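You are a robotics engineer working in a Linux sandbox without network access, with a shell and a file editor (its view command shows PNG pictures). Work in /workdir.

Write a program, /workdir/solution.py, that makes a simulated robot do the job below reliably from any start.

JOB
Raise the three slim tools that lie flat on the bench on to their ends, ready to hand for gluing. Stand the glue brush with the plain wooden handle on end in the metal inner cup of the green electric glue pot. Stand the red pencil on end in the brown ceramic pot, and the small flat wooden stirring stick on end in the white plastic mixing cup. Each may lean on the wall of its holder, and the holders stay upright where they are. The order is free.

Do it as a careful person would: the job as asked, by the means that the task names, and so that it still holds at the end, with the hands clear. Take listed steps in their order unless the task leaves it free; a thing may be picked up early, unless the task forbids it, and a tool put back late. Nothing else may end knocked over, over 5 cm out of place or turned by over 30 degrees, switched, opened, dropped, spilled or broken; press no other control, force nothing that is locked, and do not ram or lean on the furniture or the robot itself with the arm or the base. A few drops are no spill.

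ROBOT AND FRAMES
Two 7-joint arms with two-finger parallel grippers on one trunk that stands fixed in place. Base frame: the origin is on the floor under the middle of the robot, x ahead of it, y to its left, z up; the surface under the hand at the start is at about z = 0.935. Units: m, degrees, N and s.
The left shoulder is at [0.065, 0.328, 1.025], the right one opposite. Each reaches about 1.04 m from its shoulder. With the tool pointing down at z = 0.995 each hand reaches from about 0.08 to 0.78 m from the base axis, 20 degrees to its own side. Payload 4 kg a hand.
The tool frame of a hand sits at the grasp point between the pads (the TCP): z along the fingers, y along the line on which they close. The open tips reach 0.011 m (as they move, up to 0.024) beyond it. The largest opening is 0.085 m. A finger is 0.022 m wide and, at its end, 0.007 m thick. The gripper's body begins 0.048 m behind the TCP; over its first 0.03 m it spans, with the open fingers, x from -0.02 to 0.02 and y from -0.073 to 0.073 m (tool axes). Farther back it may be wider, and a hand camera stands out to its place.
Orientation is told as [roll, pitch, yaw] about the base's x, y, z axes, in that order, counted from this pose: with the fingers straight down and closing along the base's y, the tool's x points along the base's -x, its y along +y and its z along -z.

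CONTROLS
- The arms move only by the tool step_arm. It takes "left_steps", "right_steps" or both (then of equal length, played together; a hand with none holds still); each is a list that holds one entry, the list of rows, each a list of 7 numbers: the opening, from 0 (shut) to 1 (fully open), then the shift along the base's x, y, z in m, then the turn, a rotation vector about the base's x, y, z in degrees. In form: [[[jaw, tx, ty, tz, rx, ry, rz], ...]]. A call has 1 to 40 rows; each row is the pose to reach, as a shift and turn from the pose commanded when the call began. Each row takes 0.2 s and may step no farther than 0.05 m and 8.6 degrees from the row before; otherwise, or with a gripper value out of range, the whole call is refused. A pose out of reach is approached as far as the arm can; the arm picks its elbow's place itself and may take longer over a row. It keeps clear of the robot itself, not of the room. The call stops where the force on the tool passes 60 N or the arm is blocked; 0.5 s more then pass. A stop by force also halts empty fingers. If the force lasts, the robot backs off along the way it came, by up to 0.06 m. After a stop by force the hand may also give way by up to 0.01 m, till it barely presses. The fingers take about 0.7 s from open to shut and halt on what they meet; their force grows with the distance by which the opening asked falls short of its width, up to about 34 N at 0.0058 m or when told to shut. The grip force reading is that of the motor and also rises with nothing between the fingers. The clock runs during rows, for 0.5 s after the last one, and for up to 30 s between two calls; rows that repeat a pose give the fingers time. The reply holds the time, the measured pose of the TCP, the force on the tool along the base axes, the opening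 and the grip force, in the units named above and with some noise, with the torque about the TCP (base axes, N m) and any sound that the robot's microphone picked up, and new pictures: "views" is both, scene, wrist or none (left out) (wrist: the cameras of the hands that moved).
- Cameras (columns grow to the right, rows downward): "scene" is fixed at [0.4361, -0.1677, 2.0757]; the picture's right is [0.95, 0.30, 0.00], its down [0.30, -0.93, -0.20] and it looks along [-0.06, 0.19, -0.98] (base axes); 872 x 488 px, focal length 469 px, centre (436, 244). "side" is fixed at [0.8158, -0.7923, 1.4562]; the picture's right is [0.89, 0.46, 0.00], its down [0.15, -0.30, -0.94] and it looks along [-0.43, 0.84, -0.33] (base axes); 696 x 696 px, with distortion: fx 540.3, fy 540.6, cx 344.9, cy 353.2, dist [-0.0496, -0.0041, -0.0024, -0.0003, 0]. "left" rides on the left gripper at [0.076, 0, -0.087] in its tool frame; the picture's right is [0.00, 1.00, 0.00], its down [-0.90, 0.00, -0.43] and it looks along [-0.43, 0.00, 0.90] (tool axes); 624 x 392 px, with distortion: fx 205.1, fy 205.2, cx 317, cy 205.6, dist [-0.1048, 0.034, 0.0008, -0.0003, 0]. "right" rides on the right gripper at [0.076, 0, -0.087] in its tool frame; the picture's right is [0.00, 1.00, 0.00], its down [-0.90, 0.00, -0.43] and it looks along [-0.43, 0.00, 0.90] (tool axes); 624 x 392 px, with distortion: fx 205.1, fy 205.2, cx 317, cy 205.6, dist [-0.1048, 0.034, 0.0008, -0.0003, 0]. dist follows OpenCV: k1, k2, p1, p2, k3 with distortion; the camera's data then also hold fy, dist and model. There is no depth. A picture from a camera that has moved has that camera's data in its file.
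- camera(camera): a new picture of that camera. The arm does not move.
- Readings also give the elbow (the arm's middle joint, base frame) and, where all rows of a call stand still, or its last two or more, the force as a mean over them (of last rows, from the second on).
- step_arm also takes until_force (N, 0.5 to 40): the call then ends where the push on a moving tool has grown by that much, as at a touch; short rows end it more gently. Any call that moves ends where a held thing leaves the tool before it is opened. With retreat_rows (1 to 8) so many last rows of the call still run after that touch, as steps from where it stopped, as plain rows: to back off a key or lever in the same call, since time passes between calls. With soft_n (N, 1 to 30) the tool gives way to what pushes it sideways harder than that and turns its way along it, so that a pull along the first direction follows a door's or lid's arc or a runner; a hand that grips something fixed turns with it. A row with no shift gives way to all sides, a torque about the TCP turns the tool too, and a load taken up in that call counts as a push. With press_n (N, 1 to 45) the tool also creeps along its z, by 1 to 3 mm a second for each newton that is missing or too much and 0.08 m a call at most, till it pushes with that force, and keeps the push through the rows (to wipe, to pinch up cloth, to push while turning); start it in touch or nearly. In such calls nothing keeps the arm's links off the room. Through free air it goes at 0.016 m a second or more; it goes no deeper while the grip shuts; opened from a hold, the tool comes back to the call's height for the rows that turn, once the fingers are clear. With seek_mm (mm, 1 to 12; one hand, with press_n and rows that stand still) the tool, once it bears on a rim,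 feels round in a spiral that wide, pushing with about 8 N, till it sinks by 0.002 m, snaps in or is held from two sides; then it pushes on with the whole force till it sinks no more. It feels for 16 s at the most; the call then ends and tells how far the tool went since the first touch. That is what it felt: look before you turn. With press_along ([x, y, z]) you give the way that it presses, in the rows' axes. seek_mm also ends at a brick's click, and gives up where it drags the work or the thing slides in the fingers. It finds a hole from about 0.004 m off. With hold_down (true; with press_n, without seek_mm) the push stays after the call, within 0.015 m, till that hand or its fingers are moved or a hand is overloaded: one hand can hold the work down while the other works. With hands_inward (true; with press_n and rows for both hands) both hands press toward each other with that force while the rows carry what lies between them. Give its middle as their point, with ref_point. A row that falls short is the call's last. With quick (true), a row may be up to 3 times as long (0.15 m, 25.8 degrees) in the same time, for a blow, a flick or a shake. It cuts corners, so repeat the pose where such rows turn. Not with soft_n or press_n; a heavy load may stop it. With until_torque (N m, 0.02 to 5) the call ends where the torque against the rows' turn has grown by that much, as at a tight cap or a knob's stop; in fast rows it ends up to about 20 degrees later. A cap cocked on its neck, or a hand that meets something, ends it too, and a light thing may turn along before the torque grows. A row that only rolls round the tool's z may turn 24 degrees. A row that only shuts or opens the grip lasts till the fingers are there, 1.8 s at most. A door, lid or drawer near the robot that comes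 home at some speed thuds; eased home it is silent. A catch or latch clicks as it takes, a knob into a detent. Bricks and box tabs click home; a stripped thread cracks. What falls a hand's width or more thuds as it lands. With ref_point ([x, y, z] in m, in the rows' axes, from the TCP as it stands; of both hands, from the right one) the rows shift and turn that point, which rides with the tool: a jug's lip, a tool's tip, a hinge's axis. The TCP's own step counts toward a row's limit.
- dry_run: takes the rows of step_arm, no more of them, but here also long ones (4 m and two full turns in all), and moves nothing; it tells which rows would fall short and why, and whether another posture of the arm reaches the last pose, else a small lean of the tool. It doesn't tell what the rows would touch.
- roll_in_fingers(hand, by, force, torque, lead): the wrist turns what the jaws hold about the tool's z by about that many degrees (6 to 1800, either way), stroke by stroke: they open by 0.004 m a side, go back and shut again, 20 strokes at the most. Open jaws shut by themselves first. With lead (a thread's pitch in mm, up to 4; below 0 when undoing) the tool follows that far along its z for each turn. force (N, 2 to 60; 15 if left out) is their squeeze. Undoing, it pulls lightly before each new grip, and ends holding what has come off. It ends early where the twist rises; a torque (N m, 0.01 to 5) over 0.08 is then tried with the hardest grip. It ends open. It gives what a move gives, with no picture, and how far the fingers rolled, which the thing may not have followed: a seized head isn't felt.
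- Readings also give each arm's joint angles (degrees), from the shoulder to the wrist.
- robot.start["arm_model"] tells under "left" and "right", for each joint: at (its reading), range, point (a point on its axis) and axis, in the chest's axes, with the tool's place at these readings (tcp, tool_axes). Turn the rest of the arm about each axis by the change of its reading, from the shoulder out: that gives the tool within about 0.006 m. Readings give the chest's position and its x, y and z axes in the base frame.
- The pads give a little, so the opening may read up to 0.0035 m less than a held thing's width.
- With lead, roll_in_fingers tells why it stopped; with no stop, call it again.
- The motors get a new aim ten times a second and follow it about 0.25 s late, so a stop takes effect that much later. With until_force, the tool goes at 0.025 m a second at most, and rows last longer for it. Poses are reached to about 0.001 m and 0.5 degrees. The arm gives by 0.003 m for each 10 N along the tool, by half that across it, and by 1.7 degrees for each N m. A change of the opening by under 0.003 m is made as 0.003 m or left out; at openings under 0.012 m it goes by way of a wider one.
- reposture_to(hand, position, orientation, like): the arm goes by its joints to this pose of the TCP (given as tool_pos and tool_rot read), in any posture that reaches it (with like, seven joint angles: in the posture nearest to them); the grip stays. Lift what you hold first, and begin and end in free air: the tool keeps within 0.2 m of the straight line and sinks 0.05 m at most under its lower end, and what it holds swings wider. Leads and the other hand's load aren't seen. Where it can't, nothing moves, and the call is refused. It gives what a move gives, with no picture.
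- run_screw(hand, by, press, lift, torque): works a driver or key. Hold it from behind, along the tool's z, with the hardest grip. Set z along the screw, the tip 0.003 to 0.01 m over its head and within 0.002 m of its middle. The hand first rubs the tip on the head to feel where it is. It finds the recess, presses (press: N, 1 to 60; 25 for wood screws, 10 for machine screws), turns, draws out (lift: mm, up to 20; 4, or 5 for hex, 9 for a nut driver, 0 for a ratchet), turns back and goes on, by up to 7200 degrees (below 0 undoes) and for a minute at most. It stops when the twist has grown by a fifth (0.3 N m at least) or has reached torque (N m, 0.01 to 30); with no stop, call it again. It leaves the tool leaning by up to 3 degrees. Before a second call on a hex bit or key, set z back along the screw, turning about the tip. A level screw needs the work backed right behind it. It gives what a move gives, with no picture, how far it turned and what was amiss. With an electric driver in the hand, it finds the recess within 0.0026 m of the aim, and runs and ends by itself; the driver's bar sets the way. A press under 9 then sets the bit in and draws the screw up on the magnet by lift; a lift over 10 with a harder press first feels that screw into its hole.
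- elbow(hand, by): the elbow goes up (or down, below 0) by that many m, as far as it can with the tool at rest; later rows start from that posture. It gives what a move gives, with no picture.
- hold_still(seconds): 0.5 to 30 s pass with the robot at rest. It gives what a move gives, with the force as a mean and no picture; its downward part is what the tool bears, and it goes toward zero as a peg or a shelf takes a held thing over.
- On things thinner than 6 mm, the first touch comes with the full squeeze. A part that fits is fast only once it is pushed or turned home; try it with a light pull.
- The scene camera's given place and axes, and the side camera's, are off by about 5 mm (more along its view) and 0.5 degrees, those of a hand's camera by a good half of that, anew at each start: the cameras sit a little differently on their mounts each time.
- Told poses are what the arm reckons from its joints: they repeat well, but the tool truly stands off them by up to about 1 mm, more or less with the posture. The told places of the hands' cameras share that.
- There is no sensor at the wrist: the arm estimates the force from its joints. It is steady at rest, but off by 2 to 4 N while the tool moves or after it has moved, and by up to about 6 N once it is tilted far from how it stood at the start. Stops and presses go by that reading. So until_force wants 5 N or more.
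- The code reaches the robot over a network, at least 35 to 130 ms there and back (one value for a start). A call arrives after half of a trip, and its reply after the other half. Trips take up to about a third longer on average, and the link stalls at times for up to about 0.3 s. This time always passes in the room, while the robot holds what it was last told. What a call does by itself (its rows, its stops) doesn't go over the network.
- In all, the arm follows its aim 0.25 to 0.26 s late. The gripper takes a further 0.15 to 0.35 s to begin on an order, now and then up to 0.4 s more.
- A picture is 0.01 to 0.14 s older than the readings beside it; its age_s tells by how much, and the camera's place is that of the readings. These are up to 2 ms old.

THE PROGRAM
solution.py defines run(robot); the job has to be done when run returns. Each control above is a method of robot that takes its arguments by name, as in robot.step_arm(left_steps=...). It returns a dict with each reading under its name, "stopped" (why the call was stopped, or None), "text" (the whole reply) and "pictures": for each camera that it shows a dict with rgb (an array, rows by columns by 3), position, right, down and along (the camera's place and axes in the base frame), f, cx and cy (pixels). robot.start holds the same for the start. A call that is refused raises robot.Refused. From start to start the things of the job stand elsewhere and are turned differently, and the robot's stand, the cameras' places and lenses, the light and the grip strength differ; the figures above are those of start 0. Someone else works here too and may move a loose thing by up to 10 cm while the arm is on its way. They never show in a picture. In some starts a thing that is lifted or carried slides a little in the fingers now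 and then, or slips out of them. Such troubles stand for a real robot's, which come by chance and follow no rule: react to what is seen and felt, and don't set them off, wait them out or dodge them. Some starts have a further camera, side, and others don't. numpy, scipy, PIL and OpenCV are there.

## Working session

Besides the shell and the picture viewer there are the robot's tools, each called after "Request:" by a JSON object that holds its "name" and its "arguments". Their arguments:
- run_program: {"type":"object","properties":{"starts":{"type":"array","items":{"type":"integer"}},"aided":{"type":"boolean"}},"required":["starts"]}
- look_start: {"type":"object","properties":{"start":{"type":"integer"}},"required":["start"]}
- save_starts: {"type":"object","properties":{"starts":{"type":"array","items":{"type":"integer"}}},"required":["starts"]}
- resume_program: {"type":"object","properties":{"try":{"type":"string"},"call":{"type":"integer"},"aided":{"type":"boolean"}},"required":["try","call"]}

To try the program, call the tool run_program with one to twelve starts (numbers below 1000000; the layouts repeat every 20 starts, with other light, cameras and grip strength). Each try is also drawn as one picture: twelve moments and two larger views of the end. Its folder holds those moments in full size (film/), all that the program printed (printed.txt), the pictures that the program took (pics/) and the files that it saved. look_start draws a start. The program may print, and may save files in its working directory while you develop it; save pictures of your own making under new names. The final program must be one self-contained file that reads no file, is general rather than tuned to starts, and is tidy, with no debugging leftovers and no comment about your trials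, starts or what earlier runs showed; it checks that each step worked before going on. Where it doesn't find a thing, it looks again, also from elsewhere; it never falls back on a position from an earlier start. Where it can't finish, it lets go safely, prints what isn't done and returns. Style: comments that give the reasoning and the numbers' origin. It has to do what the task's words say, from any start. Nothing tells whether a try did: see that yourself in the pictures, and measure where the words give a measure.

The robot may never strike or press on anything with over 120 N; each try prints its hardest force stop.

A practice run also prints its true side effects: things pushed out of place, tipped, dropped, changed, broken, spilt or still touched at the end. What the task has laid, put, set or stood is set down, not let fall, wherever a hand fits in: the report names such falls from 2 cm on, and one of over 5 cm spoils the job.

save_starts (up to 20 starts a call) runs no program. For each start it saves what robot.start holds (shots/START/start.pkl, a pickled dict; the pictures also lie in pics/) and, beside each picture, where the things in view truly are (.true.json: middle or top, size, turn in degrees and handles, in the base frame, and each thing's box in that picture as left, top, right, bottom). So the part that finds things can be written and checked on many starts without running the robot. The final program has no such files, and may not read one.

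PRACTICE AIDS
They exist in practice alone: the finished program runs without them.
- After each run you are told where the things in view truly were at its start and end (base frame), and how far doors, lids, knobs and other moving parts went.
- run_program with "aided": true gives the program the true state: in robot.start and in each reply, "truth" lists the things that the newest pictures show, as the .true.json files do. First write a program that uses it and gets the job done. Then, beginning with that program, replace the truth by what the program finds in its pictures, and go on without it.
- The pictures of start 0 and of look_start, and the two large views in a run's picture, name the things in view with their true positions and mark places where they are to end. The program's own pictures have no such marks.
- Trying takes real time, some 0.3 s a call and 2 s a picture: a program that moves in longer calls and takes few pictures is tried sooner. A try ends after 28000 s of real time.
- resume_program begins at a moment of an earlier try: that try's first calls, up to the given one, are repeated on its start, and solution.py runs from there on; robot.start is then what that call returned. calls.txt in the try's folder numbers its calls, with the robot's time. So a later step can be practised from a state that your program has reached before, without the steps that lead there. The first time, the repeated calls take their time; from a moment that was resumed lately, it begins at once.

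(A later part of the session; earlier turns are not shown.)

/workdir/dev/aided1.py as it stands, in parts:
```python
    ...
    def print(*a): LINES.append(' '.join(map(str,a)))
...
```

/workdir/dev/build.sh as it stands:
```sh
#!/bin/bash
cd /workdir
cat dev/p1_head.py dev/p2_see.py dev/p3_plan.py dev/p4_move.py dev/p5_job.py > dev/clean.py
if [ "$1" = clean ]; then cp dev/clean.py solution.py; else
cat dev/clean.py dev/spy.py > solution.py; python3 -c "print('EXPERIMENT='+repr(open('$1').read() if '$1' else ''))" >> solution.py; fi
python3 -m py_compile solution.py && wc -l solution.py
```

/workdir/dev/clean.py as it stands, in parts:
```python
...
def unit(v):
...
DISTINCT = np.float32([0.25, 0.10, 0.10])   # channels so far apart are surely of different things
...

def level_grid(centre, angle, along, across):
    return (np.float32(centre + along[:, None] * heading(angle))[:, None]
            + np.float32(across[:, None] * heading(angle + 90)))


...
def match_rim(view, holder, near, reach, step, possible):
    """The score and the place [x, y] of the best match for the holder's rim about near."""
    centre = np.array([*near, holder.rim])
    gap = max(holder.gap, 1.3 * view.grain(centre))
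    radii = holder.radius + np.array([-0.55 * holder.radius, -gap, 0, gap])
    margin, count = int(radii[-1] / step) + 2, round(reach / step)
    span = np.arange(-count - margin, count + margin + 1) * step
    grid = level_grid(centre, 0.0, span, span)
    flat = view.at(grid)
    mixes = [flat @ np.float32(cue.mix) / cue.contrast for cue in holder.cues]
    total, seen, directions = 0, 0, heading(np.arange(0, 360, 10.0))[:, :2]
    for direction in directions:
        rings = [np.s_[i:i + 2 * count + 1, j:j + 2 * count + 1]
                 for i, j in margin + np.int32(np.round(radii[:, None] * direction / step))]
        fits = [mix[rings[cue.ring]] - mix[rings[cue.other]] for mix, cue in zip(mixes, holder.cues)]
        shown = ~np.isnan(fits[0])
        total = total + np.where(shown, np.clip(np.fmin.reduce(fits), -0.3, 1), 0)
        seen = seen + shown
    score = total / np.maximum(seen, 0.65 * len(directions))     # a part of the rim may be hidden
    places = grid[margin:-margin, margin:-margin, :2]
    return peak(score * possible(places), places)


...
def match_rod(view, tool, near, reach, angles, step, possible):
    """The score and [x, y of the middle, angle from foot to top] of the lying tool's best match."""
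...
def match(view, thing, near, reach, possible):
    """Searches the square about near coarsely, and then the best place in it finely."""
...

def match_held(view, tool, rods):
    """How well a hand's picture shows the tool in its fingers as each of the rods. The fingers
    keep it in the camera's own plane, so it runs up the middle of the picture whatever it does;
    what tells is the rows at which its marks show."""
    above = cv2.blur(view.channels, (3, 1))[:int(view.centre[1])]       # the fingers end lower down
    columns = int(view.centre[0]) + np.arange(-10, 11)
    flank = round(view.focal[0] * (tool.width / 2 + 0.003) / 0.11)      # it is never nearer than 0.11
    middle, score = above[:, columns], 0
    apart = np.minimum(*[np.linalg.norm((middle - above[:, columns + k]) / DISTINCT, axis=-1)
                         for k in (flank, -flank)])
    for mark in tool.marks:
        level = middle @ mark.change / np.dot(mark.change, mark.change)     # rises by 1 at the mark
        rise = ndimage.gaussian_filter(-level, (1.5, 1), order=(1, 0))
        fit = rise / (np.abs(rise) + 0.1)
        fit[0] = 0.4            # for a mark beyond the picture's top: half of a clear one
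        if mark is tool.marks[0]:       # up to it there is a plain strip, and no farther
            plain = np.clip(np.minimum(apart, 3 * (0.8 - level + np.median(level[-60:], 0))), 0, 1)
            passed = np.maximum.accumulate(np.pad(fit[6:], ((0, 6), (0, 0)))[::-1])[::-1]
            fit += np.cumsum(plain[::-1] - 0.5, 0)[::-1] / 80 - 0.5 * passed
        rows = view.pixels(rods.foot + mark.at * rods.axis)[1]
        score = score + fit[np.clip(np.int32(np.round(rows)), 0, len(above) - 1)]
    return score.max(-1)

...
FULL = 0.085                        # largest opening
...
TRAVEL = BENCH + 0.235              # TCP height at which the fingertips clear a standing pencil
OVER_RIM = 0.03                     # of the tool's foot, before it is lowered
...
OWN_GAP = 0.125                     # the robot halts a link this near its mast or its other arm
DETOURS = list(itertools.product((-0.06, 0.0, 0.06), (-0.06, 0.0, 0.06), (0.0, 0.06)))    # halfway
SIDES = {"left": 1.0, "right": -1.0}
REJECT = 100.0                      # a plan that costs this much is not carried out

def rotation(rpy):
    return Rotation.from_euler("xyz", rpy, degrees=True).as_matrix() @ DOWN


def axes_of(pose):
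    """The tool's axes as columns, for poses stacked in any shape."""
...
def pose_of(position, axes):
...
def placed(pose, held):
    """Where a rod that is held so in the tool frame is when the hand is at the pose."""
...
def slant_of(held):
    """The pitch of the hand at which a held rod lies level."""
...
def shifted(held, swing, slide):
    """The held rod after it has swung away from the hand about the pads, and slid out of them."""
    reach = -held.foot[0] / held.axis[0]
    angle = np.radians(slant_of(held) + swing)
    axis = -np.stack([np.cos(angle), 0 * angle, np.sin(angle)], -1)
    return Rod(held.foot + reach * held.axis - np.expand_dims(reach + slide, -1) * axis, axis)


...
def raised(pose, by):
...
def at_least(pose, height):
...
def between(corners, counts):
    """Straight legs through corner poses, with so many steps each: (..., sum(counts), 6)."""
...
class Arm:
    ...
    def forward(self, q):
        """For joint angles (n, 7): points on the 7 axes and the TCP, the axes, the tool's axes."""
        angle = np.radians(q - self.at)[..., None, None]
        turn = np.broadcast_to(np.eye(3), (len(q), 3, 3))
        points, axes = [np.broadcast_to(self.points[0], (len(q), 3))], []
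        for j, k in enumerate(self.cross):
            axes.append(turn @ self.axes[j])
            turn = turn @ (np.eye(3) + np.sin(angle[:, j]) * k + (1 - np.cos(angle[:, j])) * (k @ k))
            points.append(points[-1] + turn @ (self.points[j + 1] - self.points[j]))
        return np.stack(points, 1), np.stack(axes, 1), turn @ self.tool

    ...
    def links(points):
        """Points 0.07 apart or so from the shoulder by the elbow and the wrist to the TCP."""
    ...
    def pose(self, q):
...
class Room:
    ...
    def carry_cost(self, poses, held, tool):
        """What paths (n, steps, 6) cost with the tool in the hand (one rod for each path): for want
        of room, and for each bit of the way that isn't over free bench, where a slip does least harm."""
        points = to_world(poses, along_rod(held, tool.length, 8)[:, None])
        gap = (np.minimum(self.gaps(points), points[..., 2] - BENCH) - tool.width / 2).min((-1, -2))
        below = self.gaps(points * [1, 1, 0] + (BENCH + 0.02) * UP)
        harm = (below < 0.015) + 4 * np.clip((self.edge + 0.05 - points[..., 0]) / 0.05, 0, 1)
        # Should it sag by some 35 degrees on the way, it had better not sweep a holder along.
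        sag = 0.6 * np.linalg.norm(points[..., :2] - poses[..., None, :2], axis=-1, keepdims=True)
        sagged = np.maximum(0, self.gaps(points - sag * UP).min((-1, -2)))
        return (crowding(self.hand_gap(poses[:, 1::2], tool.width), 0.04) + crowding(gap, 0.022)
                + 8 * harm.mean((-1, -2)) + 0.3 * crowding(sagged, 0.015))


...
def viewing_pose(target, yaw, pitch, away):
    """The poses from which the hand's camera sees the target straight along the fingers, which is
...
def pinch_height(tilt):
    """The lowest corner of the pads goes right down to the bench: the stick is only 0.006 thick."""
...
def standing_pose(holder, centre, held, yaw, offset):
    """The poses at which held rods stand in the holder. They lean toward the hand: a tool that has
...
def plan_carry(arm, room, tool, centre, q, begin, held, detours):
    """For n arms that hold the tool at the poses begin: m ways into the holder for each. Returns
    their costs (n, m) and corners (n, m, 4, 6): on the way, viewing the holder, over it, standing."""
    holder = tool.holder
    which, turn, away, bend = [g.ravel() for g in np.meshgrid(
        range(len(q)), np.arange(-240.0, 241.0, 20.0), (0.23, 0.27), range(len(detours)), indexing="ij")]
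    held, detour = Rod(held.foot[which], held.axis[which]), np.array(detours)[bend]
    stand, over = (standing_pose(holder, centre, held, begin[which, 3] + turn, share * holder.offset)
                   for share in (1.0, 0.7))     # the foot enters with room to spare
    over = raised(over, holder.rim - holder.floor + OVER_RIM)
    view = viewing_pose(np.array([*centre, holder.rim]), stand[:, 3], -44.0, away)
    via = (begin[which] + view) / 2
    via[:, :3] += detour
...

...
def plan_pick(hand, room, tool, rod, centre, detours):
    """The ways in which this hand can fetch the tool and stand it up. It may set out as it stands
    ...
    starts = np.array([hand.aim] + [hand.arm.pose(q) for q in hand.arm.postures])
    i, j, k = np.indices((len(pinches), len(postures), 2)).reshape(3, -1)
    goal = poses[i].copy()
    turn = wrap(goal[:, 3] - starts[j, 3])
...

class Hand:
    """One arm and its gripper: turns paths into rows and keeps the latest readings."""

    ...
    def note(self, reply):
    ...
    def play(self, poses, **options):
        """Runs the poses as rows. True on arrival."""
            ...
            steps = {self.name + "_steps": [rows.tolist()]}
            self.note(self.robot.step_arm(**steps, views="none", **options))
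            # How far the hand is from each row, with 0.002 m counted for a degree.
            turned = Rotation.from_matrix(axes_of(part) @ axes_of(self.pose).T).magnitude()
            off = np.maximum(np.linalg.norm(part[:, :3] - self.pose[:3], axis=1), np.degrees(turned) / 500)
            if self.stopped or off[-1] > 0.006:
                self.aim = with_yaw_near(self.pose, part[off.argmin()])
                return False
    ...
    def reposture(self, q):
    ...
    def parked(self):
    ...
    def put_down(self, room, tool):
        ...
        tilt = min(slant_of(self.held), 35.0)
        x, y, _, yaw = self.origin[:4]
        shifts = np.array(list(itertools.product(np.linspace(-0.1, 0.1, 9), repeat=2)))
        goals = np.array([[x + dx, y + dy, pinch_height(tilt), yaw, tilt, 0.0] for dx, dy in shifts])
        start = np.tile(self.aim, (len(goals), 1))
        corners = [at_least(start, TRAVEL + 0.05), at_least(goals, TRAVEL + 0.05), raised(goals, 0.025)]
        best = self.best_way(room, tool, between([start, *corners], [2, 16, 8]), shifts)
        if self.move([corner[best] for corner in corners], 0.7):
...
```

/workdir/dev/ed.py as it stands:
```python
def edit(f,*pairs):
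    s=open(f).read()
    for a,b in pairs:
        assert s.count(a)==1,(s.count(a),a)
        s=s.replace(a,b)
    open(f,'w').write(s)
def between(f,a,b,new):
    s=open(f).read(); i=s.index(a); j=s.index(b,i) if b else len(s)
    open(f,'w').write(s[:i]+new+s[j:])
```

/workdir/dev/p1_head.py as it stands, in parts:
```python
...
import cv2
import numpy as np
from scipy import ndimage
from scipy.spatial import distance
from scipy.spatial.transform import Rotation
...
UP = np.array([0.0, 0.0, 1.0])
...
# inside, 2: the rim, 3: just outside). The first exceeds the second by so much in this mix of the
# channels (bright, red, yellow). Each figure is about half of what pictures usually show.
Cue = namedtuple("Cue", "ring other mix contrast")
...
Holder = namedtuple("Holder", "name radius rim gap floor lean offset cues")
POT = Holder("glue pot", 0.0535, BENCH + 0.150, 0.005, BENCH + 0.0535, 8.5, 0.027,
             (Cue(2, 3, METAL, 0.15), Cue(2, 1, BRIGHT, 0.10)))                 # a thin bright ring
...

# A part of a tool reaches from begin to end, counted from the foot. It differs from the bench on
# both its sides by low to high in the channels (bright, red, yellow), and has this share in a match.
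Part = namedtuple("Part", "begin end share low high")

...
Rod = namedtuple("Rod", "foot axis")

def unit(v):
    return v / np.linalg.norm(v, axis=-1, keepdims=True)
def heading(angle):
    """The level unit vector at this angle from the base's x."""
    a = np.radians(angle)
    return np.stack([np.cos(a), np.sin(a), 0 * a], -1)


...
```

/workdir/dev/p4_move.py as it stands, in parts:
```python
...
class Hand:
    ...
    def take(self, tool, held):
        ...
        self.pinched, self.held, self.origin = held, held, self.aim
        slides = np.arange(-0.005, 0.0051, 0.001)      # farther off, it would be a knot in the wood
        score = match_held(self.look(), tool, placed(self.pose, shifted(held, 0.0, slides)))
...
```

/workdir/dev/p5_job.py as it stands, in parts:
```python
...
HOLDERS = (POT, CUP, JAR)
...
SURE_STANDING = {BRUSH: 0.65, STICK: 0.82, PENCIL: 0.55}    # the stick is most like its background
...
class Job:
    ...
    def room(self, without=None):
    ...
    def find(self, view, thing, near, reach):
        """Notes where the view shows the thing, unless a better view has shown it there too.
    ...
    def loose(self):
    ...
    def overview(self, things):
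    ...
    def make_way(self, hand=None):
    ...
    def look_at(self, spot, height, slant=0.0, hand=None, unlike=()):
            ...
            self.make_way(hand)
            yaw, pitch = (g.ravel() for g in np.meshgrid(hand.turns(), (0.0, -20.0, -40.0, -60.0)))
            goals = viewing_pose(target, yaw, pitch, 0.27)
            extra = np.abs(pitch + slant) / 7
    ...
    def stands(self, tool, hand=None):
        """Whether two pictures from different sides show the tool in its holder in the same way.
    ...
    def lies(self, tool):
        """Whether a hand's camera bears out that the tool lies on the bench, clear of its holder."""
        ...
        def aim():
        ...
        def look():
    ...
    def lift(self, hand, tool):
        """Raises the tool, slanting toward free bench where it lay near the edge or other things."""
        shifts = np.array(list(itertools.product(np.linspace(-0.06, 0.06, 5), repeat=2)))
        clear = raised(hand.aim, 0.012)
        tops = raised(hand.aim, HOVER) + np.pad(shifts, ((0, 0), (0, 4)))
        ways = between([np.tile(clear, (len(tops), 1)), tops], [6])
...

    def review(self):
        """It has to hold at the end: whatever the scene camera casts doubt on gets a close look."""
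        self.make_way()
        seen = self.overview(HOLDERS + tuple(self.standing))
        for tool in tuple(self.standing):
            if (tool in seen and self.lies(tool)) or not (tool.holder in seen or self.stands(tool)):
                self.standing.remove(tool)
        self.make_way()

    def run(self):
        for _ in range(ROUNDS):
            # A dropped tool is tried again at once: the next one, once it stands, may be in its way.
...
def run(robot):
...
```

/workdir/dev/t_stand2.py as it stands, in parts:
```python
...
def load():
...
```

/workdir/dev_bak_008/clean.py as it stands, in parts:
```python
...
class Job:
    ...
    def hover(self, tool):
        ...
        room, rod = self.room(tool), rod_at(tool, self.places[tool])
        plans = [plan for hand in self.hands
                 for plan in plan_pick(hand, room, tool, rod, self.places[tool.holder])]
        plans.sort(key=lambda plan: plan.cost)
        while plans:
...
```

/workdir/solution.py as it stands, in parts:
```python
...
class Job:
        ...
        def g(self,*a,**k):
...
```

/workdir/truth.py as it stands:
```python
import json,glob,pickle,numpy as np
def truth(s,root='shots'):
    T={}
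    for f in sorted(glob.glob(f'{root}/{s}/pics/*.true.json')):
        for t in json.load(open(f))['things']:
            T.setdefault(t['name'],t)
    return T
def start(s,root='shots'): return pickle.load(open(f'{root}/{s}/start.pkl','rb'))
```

```bash
cd /workdir; cat > dev/t_bias.py <<'E'
import sys,glob,pickle; sys.path.insert(0,'.')
exec(open('dev/clean.py').read())
np.set_printoptions(precision=1,suppress=True,linewidth=200)
TN={'glue pot':'glue pot liner','brown pot':'brush jar','mixing cup':'mixing cup'}
import collections
E=collections.defaultdict(list)
for d in sorted(sum([glob.glob(f'runs/{b}_start*') for b in sys.argv[1:]],[])):
    L=pickle.load(open(d+'/log.pkl','rb')); M=pickle.load(open(d+'/matches.pkl','rb'))
    for n,name,near,reach,s,p in M:
        if name in TN and n is not None and L[n][2] and s>.4:
            e=p-np.array(L[n][6][TN[name]]['centre'][:2])
            if np.linalg.norm(e)>.02: continue
            cam=np.array(L[n][5]['position']); u=unit(p-cam[:2]); sl=np.degrees(np.arctan2(np.linalg.norm(p-cam[:2]),cam[2]-1.05))
            E[name,'bring' if 'bring' in L[n][0] else 'other'].append([1000*e@u,1000*(u[0]*e[1]-u[1]*e[0]),1000*e[0],1000*e[1],sl,100*s])
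for k in sorted(E): a=np.array(E[k]); print(k,len(a),'mean',a.mean(0),'sd',a.std(0),'max',np.abs(a[:,:2]).max(0))
E
python3 dev/t_bias.py 017 018 019; grep 'glue pot' runs/019_start46/lines.txt | grep -v overview | head; grep gauge runs/019_start46/lines.txt | head -4
```

```text
('brown pot', 'bring') 28 mean [-0.9 -0.6 -0.3 -0.6 49.  98.1] sd [3.4 1.9 2.5 3.1 0.8 4.7] max [8.1 4. ]
('brown pot', 'other') 79 mean [ 0.3 -0.7 -0.  -0.5 31.9 93.5] sd [ 3.   1.6  2.   2.8 20.3 15.2] max [10.4  5.3]
('glue pot', 'bring') 30 mean [-1.7 -0.5 -1.8  0.5 39.5 70.7] sd [3.2 1.7 2.9 2.1 0.4 8.7] max [8.5 5. ]
('glue pot', 'other') 40 mean [-3.7 -0.5 -3.3  1.3 53.7 69.5] sd [ 3.4  1.9  2.8  2.9  0.7 14. ] max [12.   4.4]
('mixing cup', 'bring') 31 mean [-0.6  0.3 -0.5 -0.3 48.9 91.2] sd [3.6 2.1 2.  3.6 0.8 5.2] max [7.2 4.5]
('mixing cup', 'other') 122 mean [-0.9  0.4 -0.5  0.6 37.1 87.3] sd [ 3.7  1.8  2.7  3.2 16.6 13.8] max [9.7 5.7]
  18.5    match 1 survey/locate/scan/find glue pot 0.42 [0.765 0.108] err 12
  61.4    match 8 stand/bring/find glue pot 0.82 [0.767 0.104] err 9
  61.4    match 9 stand/glimpse glue pot 0.37 [0.779 0.1  ] err 4
  63.9    match 11 stand/glimpse glue pot 0.32 [0.78  0.098] err 5
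  73.7    match 12 stand/glimpse glue pot 0.73 [0.776 0.099] err 5
  52.9    gauge 6 fetch/pinch slant 15 (from 15) foot moved 0 bias -4 err [ 8. -0.  2.]  
  55.6    gauge 7 fetch/lift slant 15 (from 15) foot moved 0 bias -4 err [ 9. -0.  2.]  
  61.4    gauge 8 stand/bring slant 15 (from 15) foot moved 0 bias -4 err [ 9. -1.  2.]  
  63.9    gauge 10 stand slant 15 (from 15) foot moved 0 bias -4 err [ 8. -0.  2.]  
```

```bash
cd /workdir; python3 - <<'E'
import glob,re,pickle,collections
C=collections.Counter(); N=collections.Counter()
for f in sorted(glob.glob('runs/01[2-9]_*/lines.txt')):
    tool=None
    for l in open(f):
        if '==' in l: tool=l.split('== ')[1].strip()
        if ' plan ' in l and False: pass
        if 'gauge' in l and 'fetch/pinch' in l: N[tool]+=1
        m=re.search(r'STOP (\S+) .*row (\d+).*held thing left',l)
        if m: print(f[5:16],tool[:7],m[1],m[2],end=' | ')
        elif 'it slipped out' in l: print(f[5:16],tool[:7],'slipped(read)',end=' | ')
print(N)
E
```

```text
012_start13 glue br stand/bring 16 | 012_start14 glue br stand/bring 18 | 012_start17 glue br fetch/pinch 7 | 012_start17 glue br fetch/pinch 4 | 012_start17 glue br fetch/pinch 7 | 014_start23 glue br fetch/pinch 7 | 014_start23 stirrin fetch/pinch 5 | 014_start31 pencil fetch/pinch 6 | 014_start32 stirrin fetch/pinch 6 | 014_start32 pencil fetch/pinch 6 | 015_start13 glue br fetch/lift 7 | 015_start14 glue br fetch/lift 6 | 015_start14 pencil fetch/lift 6 | 015_start17 glue br fetch/lift 10 | 015_start17 stirrin fetch/lift 6 | 015_start26 pencil fetch/lift 6 | 015_start32 glue br stand/bring 6 | 015_start32 stirrin fetch/lift 9 | 015_start36 glue br fetch/lift 7 | 016_start38 stirrin fetch/lift/lift 7 | 016_start38 pencil fetch/lift/lift 5 | 016_start39 stirrin fetch/lift/lift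 5 | 016_start39 pencil fetch/lift/lift 8 | 017_start36 glue br fetch/lift/lift 7 | 017_start38 stirrin fetch/lift/lift 9 | 017_start38 pencil fetch/lift/lift 6 | 017_start40 pencil fetch/lift/lift 3 | 018_start47 glue br fetch/lift 6 | 018_start48 stirrin stand/bring 24 | 018_start52 stirrin fetch/lift 10 | 018_start53 glue br fetch/lift 10 | 018_start55 glue br stand/bring 4 | 018_start55 glue br fetch/lift 7 | 019_start46 stirrin fetch/lift 7 | 019_start46 stirrin fetch/lift 9 | 019_start52 glue br fetch/lift 7 | Counter({'glue brush': 47, 'stirring stick': 41, 'pencil': 39})
```

```bash
cd /workdir; python3 - <<'E'
import sys; sys.path.insert(0,'dev')
from ed import *
edit('dev/p1_head.py',("BENCH + 0.0535, 8.5, 0.027,","BENCH + 0.0535, 7.0, 0.027,"))
edit('dev/p4_move.py',
('''            self.note(self.robot.step_arm(**steps, views="none", **options))
''','''            try:
                self.note(self.robot.step_arm(**steps, views="none", **options))
            except self.robot.Refused as refusal:
                self.stopped = str(refusal)
                return False
'''))
between('dev/p5_job.py',"    def review(self):","    def run(self):",'''    def review(self):
        """It has to hold at the end: whatever the scene camera casts doubt on gets a close look."""
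        self.make_way()
        upright = self.overview(HOLDERS)
        self.standing = {tool for tool in self.standing if tool.holder in upright
                         or (tool.holder in self.places and self.stands(tool))}
        self.make_way()
        self.standing -= {tool for tool in self.overview(self.standing) if self.lies(tool)}
        self.make_way()

''')
E
bash dev/build.sh clean; awk 'length>100 {print FILENAME": "FNR": "length}' dev/p?_*.py | wc -l; awk 'length>103 {print FILENAME":"FNR":"length": "$0}' dev/p?_*.py; python3 -m pyflakes dev/clean.py 2>&1 | head
```

```text
1236 solution.py
40
dev/p2_see.py:165:104:             first, last = (beyond + round(2 * half * at / tool.length) for at in (part.begin, part.end))
dev/p2_see.py:187:105:     return match_rod(view, thing, place[:2], 0.012, place[2] + np.arange(-4, 4.1, 0.5), 0.0007, possible)
dev/p3_plan.py:239:105:         of room, and for each bit of the way that isn't over free bench, where a slip does least harm."""
dev/p3_plan.py:300:105:         range(len(q)), np.arange(-240.0, 241.0, 20.0), (0.23, 0.27), range(len(detours)), indexing="ij")]
dev/p4_move.py:43:107:             off = np.maximum(np.linalg.norm(part[:, :3] - self.pose[:3], axis=1), np.degrees(turned) / 500)
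dev/p4_move.py:112:104:             if not any(self.reposture(q) for q in self.arm.postures[nearest[:6]]) and not self.parked():
dev/p4_move.py:128:105:         swing, slide = (g.ravel() for g in np.meshgrid(np.arange(0.0, 60.0), np.arange(0, 0.021, 0.001)))
dev/p4_move.py:129:106:         score = match_held(view, tool, placed(self.pose, shifted(self.pinched, swing, slide + self.bias)))
dev/p4_move.py:146:104:         corners = [at_least(start, TRAVEL + 0.05), at_least(goals, TRAVEL + 0.05), raised(goals, 0.025)]
dev/p5_job.py:104:106:             if np.linalg.norm(np.subtract(near, spot[:2])) < 0.25 and self.find(view, thing, near, reach):
dev/p5_job.py:156:111:             if any(line @ other < np.cos(np.radians(20)) and np.minimum(score, old).max() > SURE_STANDING[tool]
dev/p5_job.py:183:105:             plans = [p for hand in self.hands for p in plan_pick(hand, room, tool, rod, centre, detours)]
dev/p5_job.py:311:105:             if np.linalg.norm(now - before) > 0.008 or np.linalg.norm(now - self.places[holder]) > 0.035:
dev/p5_job.py:325:104:                 # The pinch may be 0.01 out along the tool, so the floor is felt for, at 0.007 a second.
python3.13: No module named pyflakes
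```

```bash
cd /workdir; awk 'length>100 && length<=103 {print FILENAME":"FNR": "$0}' dev/p?_*.py | sed 's/dev\///'
```

```text
p1_head.py:42: # both its sides by low to high in the channels (bright, red, yellow), and has this share in a match.
p2_see.py:109:         fits = [mix[rings[cue.ring]] - mix[rings[cue.other]] for mix, cue in zip(mixes, holder.cues)]
p2_see.py:167:             windows = [(first, last, 1.0), (first - beyond, first, -0.2), (last, last + beyond, -0.2)]
p2_see.py:211:         apart = np.minimum(*[np.linalg.norm((middle - flank) / DISTINCT, axis=-1) for flank in flanks])
p2_see.py:226:     flank = round(view.focal[0] * (tool.width / 2 + 0.003) / 0.11)      # it is never nearer than 0.11
p3_plan.py:29:     ahead, pitch, bank = heading(pose[..., 3]), np.radians(pose[..., 4:5]), np.radians(pose[..., 5:])
p3_plan.py:112:         self.obstacles = np.vstack([mast, self.links(self.forward(self.postures)[0])[0] * [1, -1, 1]])
p3_plan.py:121:             turn = turn @ (np.eye(3) + np.sin(angle[:, j]) * k + (1 - np.cos(angle[:, j])) * (k @ k))
p3_plan.py:271:     return BENCH + 0.0005 + TIP_REACH * np.cos(np.radians(tilt)) + TIP_HALF * np.sin(np.radians(tilt))
p3_plan.py:297:     their costs (n, m) and corners (n, m, 4, 6): on the way, viewing the holder, over it, standing."""
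p3_plan.py:302:     stand, over = (standing_pose(holder, centre, held, begin[which, 3] + turn, share * holder.offset)
p3_plan.py:337:     goal[:, 3] = starts[j, 3] + turn - k * 360 * np.sign(turn)      # the short or the long way round
p4_move.py:21:         self.pose = pose_of(reply[self.name + "_tool_pos"], rotation(reply[self.name + "_tool_rot"]))
p4_move.py:33:             turns = Rotation.from_matrix(axes_of(part) @ axes_of(self.aim).T).as_rotvec(degrees=True)
p4_move.py:61:         return self.play(np.stack([np.interp(at, done, column) for column in poses.T], 1), **options)
p4_move.py:144:         goals = np.array([[x + dx, y + dy, pinch_height(tilt), yaw, tilt, 0.0] for dx, dy in shifts])
p4_move.py:152:         """Which of the ways suits the held tool and the arm best; each ends so far out of the line."""
p5_job.py:141:         """Finds the tools roughly and the holders exactly: one is the goal, the others in the way."""
p5_job.py:164:         """Whether a hand's camera bears out that the tool lies on the bench, clear of its holder."""
p5_job.py:239:         It tells the line of the tool exactly, but not its ends: those are shaded or out of sight."""
p5_job.py:266:         """Raises the tool, slanting toward free bench where it lay near the edge or other things."""
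p5_job.py:273:             # Its foot has to come up from among the holders. From here a sag shows a third too small.
p5_job.py:285:             (costs,), (ways,) = plan_carry(hand.arm, self.room(tool), tool, centre, hand.joints[None],
p5_job.py:286:                                            hand.aim[None], Rod(*(v[None] for v in hand.held)), DETOURS)
p5_job.py:329:             # A tool that has slid in the fingers touches the floor early; one on the rim, 0.08 early.
p5_job.py:362:             # A dropped tool is tried again at once: the next one, once it stands, may be in its way.
```

```bash
cd /workdir; cp -r dev dev_bak_019; cp dev/clean.py /tmp/clean_before.py; python3 - <<'E'
import sys,re; sys.path.insert(0,'dev')
from ed import *
for f in ('p1_head','p2_see','p3_plan','p4_move','p5_job'):
    p=f'dev/{f}.py'; s=open(p).read()
    s=s.replace('np.linalg.norm(','norm(')
    s=re.sub(r'np\.(sin|cos)\(np\.radians\(([\w.]+)\)\)',r'\1(\2)',s)
    open(p,'w').write(s)
edit('dev/p1_head.py',
("import numpy as np\n","import numpy as np\nfrom numpy.linalg import norm\n"),
('''# A part of a tool reaches from begin to end, counted from the foot. It differs from the bench on
# both its sides by low to high in the channels (bright, red, yellow), and has this share in a match.
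''','''# A part of a tool reaches from begin to end, counted from the foot, and has this share in a match.
# It differs from the bench on both its sides by low to high in the channels (bright, red, yellow).
'''),
('''def unit(v):''','''def sin(angle):
    return np.sin(np.radians(angle))


def cos(angle):
    return np.cos(np.radians(angle))


def unit(v):'''),
('''    a = np.radians(angle)
    return np.stack([np.cos(a), np.sin(a), 0 * a], -1)
''','''    return np.stack([cos(angle), sin(angle), 0 * sin(angle)], -1)
'''),
("# channels (bright, red, yellow). Each figure is about half of what pictures usually show.",
 "# channels (bright, red, yellow). Each figure is half the holder's own contrast, for poor light."))
edit('dev/p2_see.py',
("        fits = [mix[rings[cue.ring]] - mix[rings[cue.other]] for mix, cue in zip(mixes, holder.cues)]\n",
 "        fits = [mix[rings[cue.ring]] - mix[rings[cue.other]] for cue, mix in mixes]\n"),
("    mixes = [flat @ np.float32(cue.mix) / cue.contrast for cue in holder.cues]\n",
 "    mixes = [(cue, flat @ np.float32(cue.mix) / cue.contrast) for cue in holder.cues]\n"),
('''            first, last = (beyond + round(2 * half * at / tool.length) for at in (part.begin, part.end))
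''','''            first = beyond + round(2 * half * part.begin / tool.length)
            last = beyond + round(2 * half * part.end / tool.length)
'''),
("            windows = [(first, last, 1.0), (first - beyond, first, -0.2), (last, last + beyond, -0.2)]\n",
 "            windows = (first, last, 1), (first - beyond, first, -0.2), (last, last + beyond, -0.2)\n"),
('''    return match_rod(view, thing, place[:2], 0.012, place[2] + np.arange(-4, 4.1, 0.5), 0.0007, possible)
''','''    angles = place[2] + np.arange(-4, 4.1, 0.5)
    return match_rod(view, thing, place[:2], 0.012, angles, 0.0007, possible)
'''),
("    flank = round(view.focal[0] * (tool.width / 2 + 0.003) / 0.11)      # it is never nearer than 0.11\n",
 "    flank = round(view.focal[0] * (tool.width / 2 + 0.003) / 0.11)      # at its nearest, 0.11 away\n"),
("0.5)\n\n\n\ndef match_held","0.5)\n\n\ndef match_held"),
('''    apart = np.minimum(*[norm((middle - above[:, columns + k]) / DISTINCT, axis=-1)
                         for k in (flank, -flank)])
''','''    apart = np.minimum(*[contrast(middle, above[:, columns + k]) for k in (flank, -flank)])
'''),
("        apart = np.minimum(*[norm((middle - flank) / DISTINCT, axis=-1) for flank in flanks])\n",
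 "        apart = np.minimum(*[contrast(middle, flank) for flank in flanks])\n"),
("        drift = norm((middle - middle[:, 5:6]) / DISTINCT, axis=-1)\n","        drift = contrast(middle, middle[:, 5:6])\n"),
("def level_grid(",'''def contrast(channels, others):
    """1 and more where two colours are surely of different things."""
    return norm((channels - others) / DISTINCT, axis=-1)


def level_grid('''))
edit('dev/p3_plan.py',
('''    ahead, pitch, bank = heading(pose[..., 3]), np.radians(pose[..., 4:5]), np.radians(pose[..., 5:])
    up = np.cos(bank) * UP - np.sin(bank) * np.cross(UP, ahead)
    x = -np.cos(pitch) * ahead + np.sin(pitch) * up
    z = -np.sin(pitch) * ahead - np.cos(pitch) * up
''','''    ahead, pitch, bank = heading(pose[..., 3]), pose[..., 4:5], pose[..., 5:]
    up = cos(bank) * UP - sin(bank) * np.cross(UP, ahead)
    x = -cos(pitch) * ahead + sin(pitch) * up
    z = -sin(pitch) * ahead - cos(pitch) * up
'''),
('''    angle = np.radians(slant_of(held) + swing)
    axis = -np.stack([np.cos(angle), 0 * angle, np.sin(angle)], -1)
''','''    angle = slant_of(held) + swing
    axis = -np.stack([cos(angle), 0 * angle, sin(angle)], -1)
'''),
('''        self.obstacles = np.vstack([mast, self.links(self.forward(self.postures)[0])[0] * [1, -1, 1]])
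''','''        mirrored = self.links(self.forward(self.postures)[0])[0] * [1, -1, 1]
        self.obstacles = np.vstack([mast, mirrored])
'''),
("        angle = np.radians(q - self.at)[..., None, None]\n","        angle = (q - self.at)[..., None, None]\n"),
("(np.eye(3) + np.sin(angle[:, j]) * k + (1 - np.cos(angle[:, j])) * (k @ k))","(np.eye(3) + sin(angle[:, j]) * k + (1 - cos(angle[:, j])) * (k @ k))"),
('''        """What paths (n, steps, 6) cost with the tool in the hand (one rod for each path): for want
        of room, and for each bit of the way that isn't over free bench, where a slip does least harm."""
''','''        """What paths (n, steps, 6) cost with the tool in the hand (one rod for each path): for want
        of room, and for carrying it out beyond the bench's edge or over other things."""
'''),
('''    """For n arms that hold the tool at the poses begin: m ways into the holder for each. Returns
    their costs (n, m) and corners (n, m, 4, 6): on the way, viewing the holder, over it, standing."""
    holder = tool.holder
    which, turn, away, bend = [g.ravel() for g in np.meshgrid(
        range(len(q)), np.arange(-240.0, 241.0, 20.0), (0.23, 0.27), range(len(detours)), indexing="ij")]
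''','''    """For n arms that hold the tool at the poses begin: m ways into the holder for each. Returns
    their costs (n, m) and corners (n, m, 4, 6): halfway, viewing the holder, over it, standing."""
    holder = tool.holder
    which, turn, away, bend = combinations(range(len(q)), np.arange(-240.0, 241.0, 20.0),
                                           VIEWING_DISTANCES, range(len(detours)))
'''),
('''    stand, over = (standing_pose(holder, centre, held, begin[which, 3] + turn, share * holder.offset)
                   for share in (1.0, 0.7))     # the foot enters with room to spare
    over = raised(over, holder.rim - holder.floor + OVER_RIM)
    view = viewing_pose(np.array([*centre, holder.rim]), stand[:, 3], -44.0, away)
''','''    yaw = begin[which, 3] + turn
    stand = standing_pose(holder, centre, held, yaw, holder.offset)
    # The foot enters nearer to the middle, with room to spare.
    over = raised(standing_pose(holder, centre, held, yaw, 0.7 * holder.offset),
                  holder.rim - holder.floor + OVER_RIM)
    # Swung halfway up, the hand is on its way anyhow, and its camera still sees into the mouth.
    view = viewing_pose(np.array([*centre, holder.rim]), yaw, -44.0, away)
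'''),
("    goal[:, 3] = starts[j, 3] + turn - k * 360 * np.sign(turn)      # the short or the long way round\n",
 "    goal[:, 3] = starts[j, 3] + turn - k * 360 * np.sign(turn)      # the short or the long way\n"),
("    i, j, k = np.indices((len(pinches), len(postures), 2)).reshape(3, -1)\n",
 "    i, j, k = combinations(range(len(pinches)), range(len(postures)), (0, 1))\n"),
("DETOURS = list(itertools.product((-0.06, 0.0, 0.06), (-0.06, 0.0, 0.06), (0.0, 0.06)))    # halfway\n",
 "VIEWING_DISTANCES = (0.23, 0.27)    # from camera to rim; a held tool reaches up to 0.21 of that way\n"
 "# Halfway, a carry may be bent by so much from the straight line, to pass a thing or spare a joint.\n"
 "DETOURS = list(itertools.product((-0.06, 0.0, 0.06), (-0.06, 0.0, 0.06), (0.0, 0.06)))\n"),
("def rotation(rpy):",'''def combinations(*choices):
    """Every combination of the choices, as one array for each of them."""
    return [grid.ravel() for grid in np.meshgrid(*choices, indexing="ij")]


def level_shifts(reach, count):
    """A square of shifts [x, y] over the bench."""
    return np.stack(combinations(*[np.linspace(-reach, reach, count)] * 2), 1)


def rotation(rpy):'''))
edit('dev/p4_move.py',
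('''        self.pose = pose_of(reply[self.name + "_tool_pos"], rotation(reply[self.name + "_tool_rot"]))
''','''        axes = rotation(reply[self.name + "_tool_rot"])
        self.pose = pose_of(reply[self.name + "_tool_pos"], axes)
'''),
('''            turns = Rotation.from_matrix(axes_of(part) @ axes_of(self.aim).T).as_rotvec(degrees=True)
            rows = np.c_[np.full(len(part), self.jaw / FULL), part[:, :3] - self.aim[:3], turns]
''','''            rows = np.c_[np.full(len(part), self.jaw / FULL), *offsets(part, self.aim)]
'''),
('''            turned = Rotation.from_matrix(axes_of(part) @ axes_of(self.pose).T).magnitude()
            off = np.maximum(norm(part[:, :3] - self.pose[:3], axis=1), np.degrees(turned) / 500)
''','''            shifts, turns = offsets(part, self.pose)
            off = np.maximum(norm(shifts, axis=1), 0.002 * norm(turns, axis=1))
'''),
('''class Hand:
''','''def offsets(poses, origin):
    """The shifts and the rotation vectors that lead from origin to the poses."""
    turns = Rotation.from_matrix(axes_of(poses) @ axes_of(origin).T)
    return poses[:, :3] - origin[:3], turns.as_rotvec(degrees=True)


class Hand:
'''),
('''        return self.play(np.stack([np.interp(at, done, column) for column in poses.T], 1), **options)
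''','''        rows = np.stack([np.interp(at, done, column) for column in poses.T], 1)
        return self.play(rows, **options)
'''),
('''            nearest = norm(self.arm.postures - self.joints, axis=1).argsort()
            if not any(self.reposture(q) for q in self.arm.postures[nearest[:6]]) and not self.parked():
''','''            nearest = self.arm.postures[norm(self.arm.postures - self.joints, axis=1).argsort()]
            if not any(self.reposture(q) for q in nearest[:6]) and not self.parked():
'''),
('''        swing, slide = (g.ravel() for g in np.meshgrid(np.arange(0.0, 60.0), np.arange(0, 0.021, 0.001)))
        score = match_held(view, tool, placed(self.pose, shifted(self.pinched, swing, slide + self.bias)))
        rods = shifted(self.pinched, swing, slide)
''','''        swing, slide = combinations(np.arange(0.0, 60.0), np.arange(0, 0.021, 0.001))
        rods, seeming = (shifted(self.pinched, swing, slide + bias) for bias in (0.0, self.bias))
        score = match_held(view, tool, placed(self.pose, seeming))
'''),
('''        x, y, _, yaw = self.origin[:4]
        shifts = np.array(list(itertools.product(np.linspace(-0.1, 0.1, 9), repeat=2)))
        goals = np.array([[x + dx, y + dy, pinch_height(tilt), yaw, tilt, 0.0] for dx, dy in shifts])
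        start = np.tile(self.aim, (len(goals), 1))
        corners = [at_least(start, TRAVEL + 0.05), at_least(goals, TRAVEL + 0.05), raised(goals, 0.025)]
''','''        shifts = level_shifts(0.1, 9)
        goals = np.array([[*self.origin[:2] + shift, pinch_height(tilt), self.origin[3], tilt, 0.0]
                          for shift in shifts])
        start, high = np.tile(self.aim, (len(goals), 1)), TRAVEL + 0.05     # its foot may hang down
        corners = [at_least(start, high), at_least(goals, high), raised(goals, 0.025)]
'''),
('"""Which of the ways suits the held tool and the arm best; each ends so far out of the line."""',
 '"""Which of the ways suits the held tool and the arm best; each ends so far aside."""'))
edit('dev/p5_job.py',
('''            if norm(np.subtract(near, spot[:2])) < 0.25 and self.find(view, thing, near, reach):
''','''            if norm(np.subtract(near, spot[:2])) < 0.25 and self.find(view, thing, near, reach):
'''),
("            yaw, pitch = (g.ravel() for g in np.meshgrid(hand.turns(), (0.0, -20.0, -40.0, -60.0)))\n",
 "            pitch, yaw = combinations((0.0, -20.0, -40.0, -60.0), hand.turns())\n"),
('"""Finds the tools roughly and the holders exactly: one is the goal, the others in the way."""',
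 '"""Finds the tools roughly, and all holders exactly: those not aimed at are in the way."""'),
('''            if any(line @ other < cos(20) and np.minimum(score, old).max() > SURE_STANDING[tool]
                   for other, old in earlier):
''','''            agreed = [np.minimum(score, old).max() for other, old in earlier if line @ other < cos(20)]
            if max(agreed, default=0) > SURE_STANDING[tool]:
'''),
('"""Whether a hand\'s camera bears out that the tool lies on the bench, clear of its holder."""',
 '"""Whether a hand\'s camera bears out that the tool lies on the bench, off its holder."""'),
('''            plans = [p for hand in self.hands for p in plan_pick(hand, room, tool, rod, centre, detours)]
''','''            plans = [plan for hand in self.hands
                     for plan in plan_pick(hand, room, tool, rod, centre, detours)]
'''),
("It tells the line of the tool exactly, but not its ends: those are shaded or out of sight.","It tells the tool's line exactly, but not its ends: those are shaded or out of sight."),
('"""Raises the tool, slanting toward free bench where it lay near the edge or other things."""',
 '"""Raises the tool, slanting toward free bench if it lay near the edge or other things."""'),
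("        shifts = np.array(list(itertools.product(np.linspace(-0.06, 0.06, 5), repeat=2)))\n        clear = raised(hand.aim, 0.012)\n",
 "        shifts, clear = level_shifts(0.06, 5), raised(hand.aim, 0.012)\n"),
("            # Its foot has to come up from among the holders. From here a sag shows a third too small.\n",
 "            # Its foot has to come up from among the holders, and by half as much again to be safe.\n"),
('''            (costs,), (ways,) = plan_carry(hand.arm, self.room(tool), tool, centre, hand.joints[None],
                                           hand.aim[None], Rod(*(v[None] for v in hand.held)), DETOURS)
''','''            held = Rod(hand.held.foot[None], hand.held.axis[None])
            (costs,), (ways,) = plan_carry(hand.arm, self.room(tool), tool, centre,
                                           hand.joints[None], hand.aim[None], held, DETOURS)
'''),
("                # The pinch may be 0.01 out along the tool, so the floor is felt for, at 0.007 a second.\n",
 "                # The pinch may be 0.01 out along the tool, so the floor is felt for, and slowly.\n"),
("            # A tool that has slid in the fingers touches the floor early; one on the rim, 0.08 early.\n",
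 "            # A tool that has slid in the fingers touches down a bit early; on the rim, by 0.08.\n"),
("            # A dropped tool is tried again at once: the next one, once it stands, may be in its way.\n",
 "            # A tool is tried again at once: the next one, when it stands, may be in its way.\n"))
E
bash dev/build.sh clean; awk 'length>100 {print FILENAME":"FNR":"length": "$0}' dev/p?_*.py; grep -n 'np.radians\|meshgrid' solution.py; python3 --version
```

```text
1273 solution.py
dev/p5_job.py:156:103:             agreed = [np.minimum(score, old).max() for other, old in earlier if line @ other < cos(20)]
72:    return np.sin(np.radians(angle))
76:    return np.cos(np.radians(angle))
371:    return [grid.ravel() for grid in np.meshgrid(*choices, indexing="ij")]
Python 3.13.15
```

```bash
cd /workdir; python3 - <<'E'
import sys; sys.path.insert(0,'dev')
from ed import *
edit('dev/p4_move.py',("np.c_[np.full(len(part), self.jaw / FULL), *offsets(part, self.aim)]","np.column_stack([np.full(len(part), self.jaw / FULL), *offsets(part, self.aim)])"),
("    # farther off, it would be a knot in the wood","    # anything farther off is a knot in the wood"))
edit('dev/p3_plan.py',("# from camera to rim; a held tool reaches up to 0.21 of that way","# from camera to rim; the held tool's foot stays clear of it"))
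edit('dev/p5_job.py',('''            agreed = [np.minimum(score, old).max() for other, old in earlier if line @ other < cos(20)]
            if max(agreed, default=0) > SURE_STANDING[tool]:
''','''            both = [np.minimum(score, old) for other, old in earlier if line @ other < cos(20)]
            if np.max(both, initial=0) > SURE_STANDING[tool]:
'''))
E
bash dev/build.sh clean; awk 'length>100 {print FILENAME":"FNR":"length": "$0}' dev/p?_*.py
cat > /tmp/eq.py <<'E'
import sys,pickle; sys.path.insert(0,'/workdir')
from truth import *
class R: pass
out=[]
for f in ('/tmp/clean_before.py','/workdir/solution.py'):
    G={}; exec(open(f).read(),G); res=[]
    for s in (3,12):
        r=R(); r.start=start(s); T=truth(s); J=G['Job'](r)
        J.scene=lambda: G['View'](r.start['pictures']['scene'])
        J.overview(J.loose()); res+=[J.places[k] for k in J.places]
        for h in J.hands: h.joints=h.arm.postures[2]; h.aim=h.pose=h.arm.pose(h.joints)
        for t in G['TOOLS']:
            if t in J.places:
                for h in J.hands: res.append(np.sort([p.cost for p in G['plan_pick'](h,J.room(t),t,G['rod_at'](t,J.places[t]),J.places[t.holder],[.02*G['UP']])]))
    L=pickle.load(open('/workdir/runs/019_start47/log.pkl','rb'))
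    for l in L:
        if l[0]=='stands':
            t=[t for t in G['TOOLS'] if t.name==l[1]][0]
            res.append(G['match_standing'](G['View'](l[5],l[4]),t,np.array(l[6][{'glue brush':'glue pot liner','pencil':'brush jar','stirring stick':'mixing cup'}[l[1]]]['centre'][:2])))
    out.append(res)
print(len(out[0]),len(out[1]),max(np.abs(a-b).max() if len(a) else 0 for a,b in zip(*out)))
E
python3 /tmp/eq.py; python3 - <<'E'
import ast,re
src=open('/workdir/solution.py').read(); tree=ast.parse(src)
names=[n.name for n in ast.walk(tree) if isinstance(n,(ast.FunctionDef,ast.ClassDef))]+[t.id for n in tree.body if isinstance(n,ast.Assign) for t in ast.walk(n.targets[0]) if isinstance(t,ast.Name)]
print('unused:',[n for n in names if len(re.findall(r'\b'+n+r'\b',src))<2])
E
```

```text
1273 solution.py
27 27 0.0
unused: []
```

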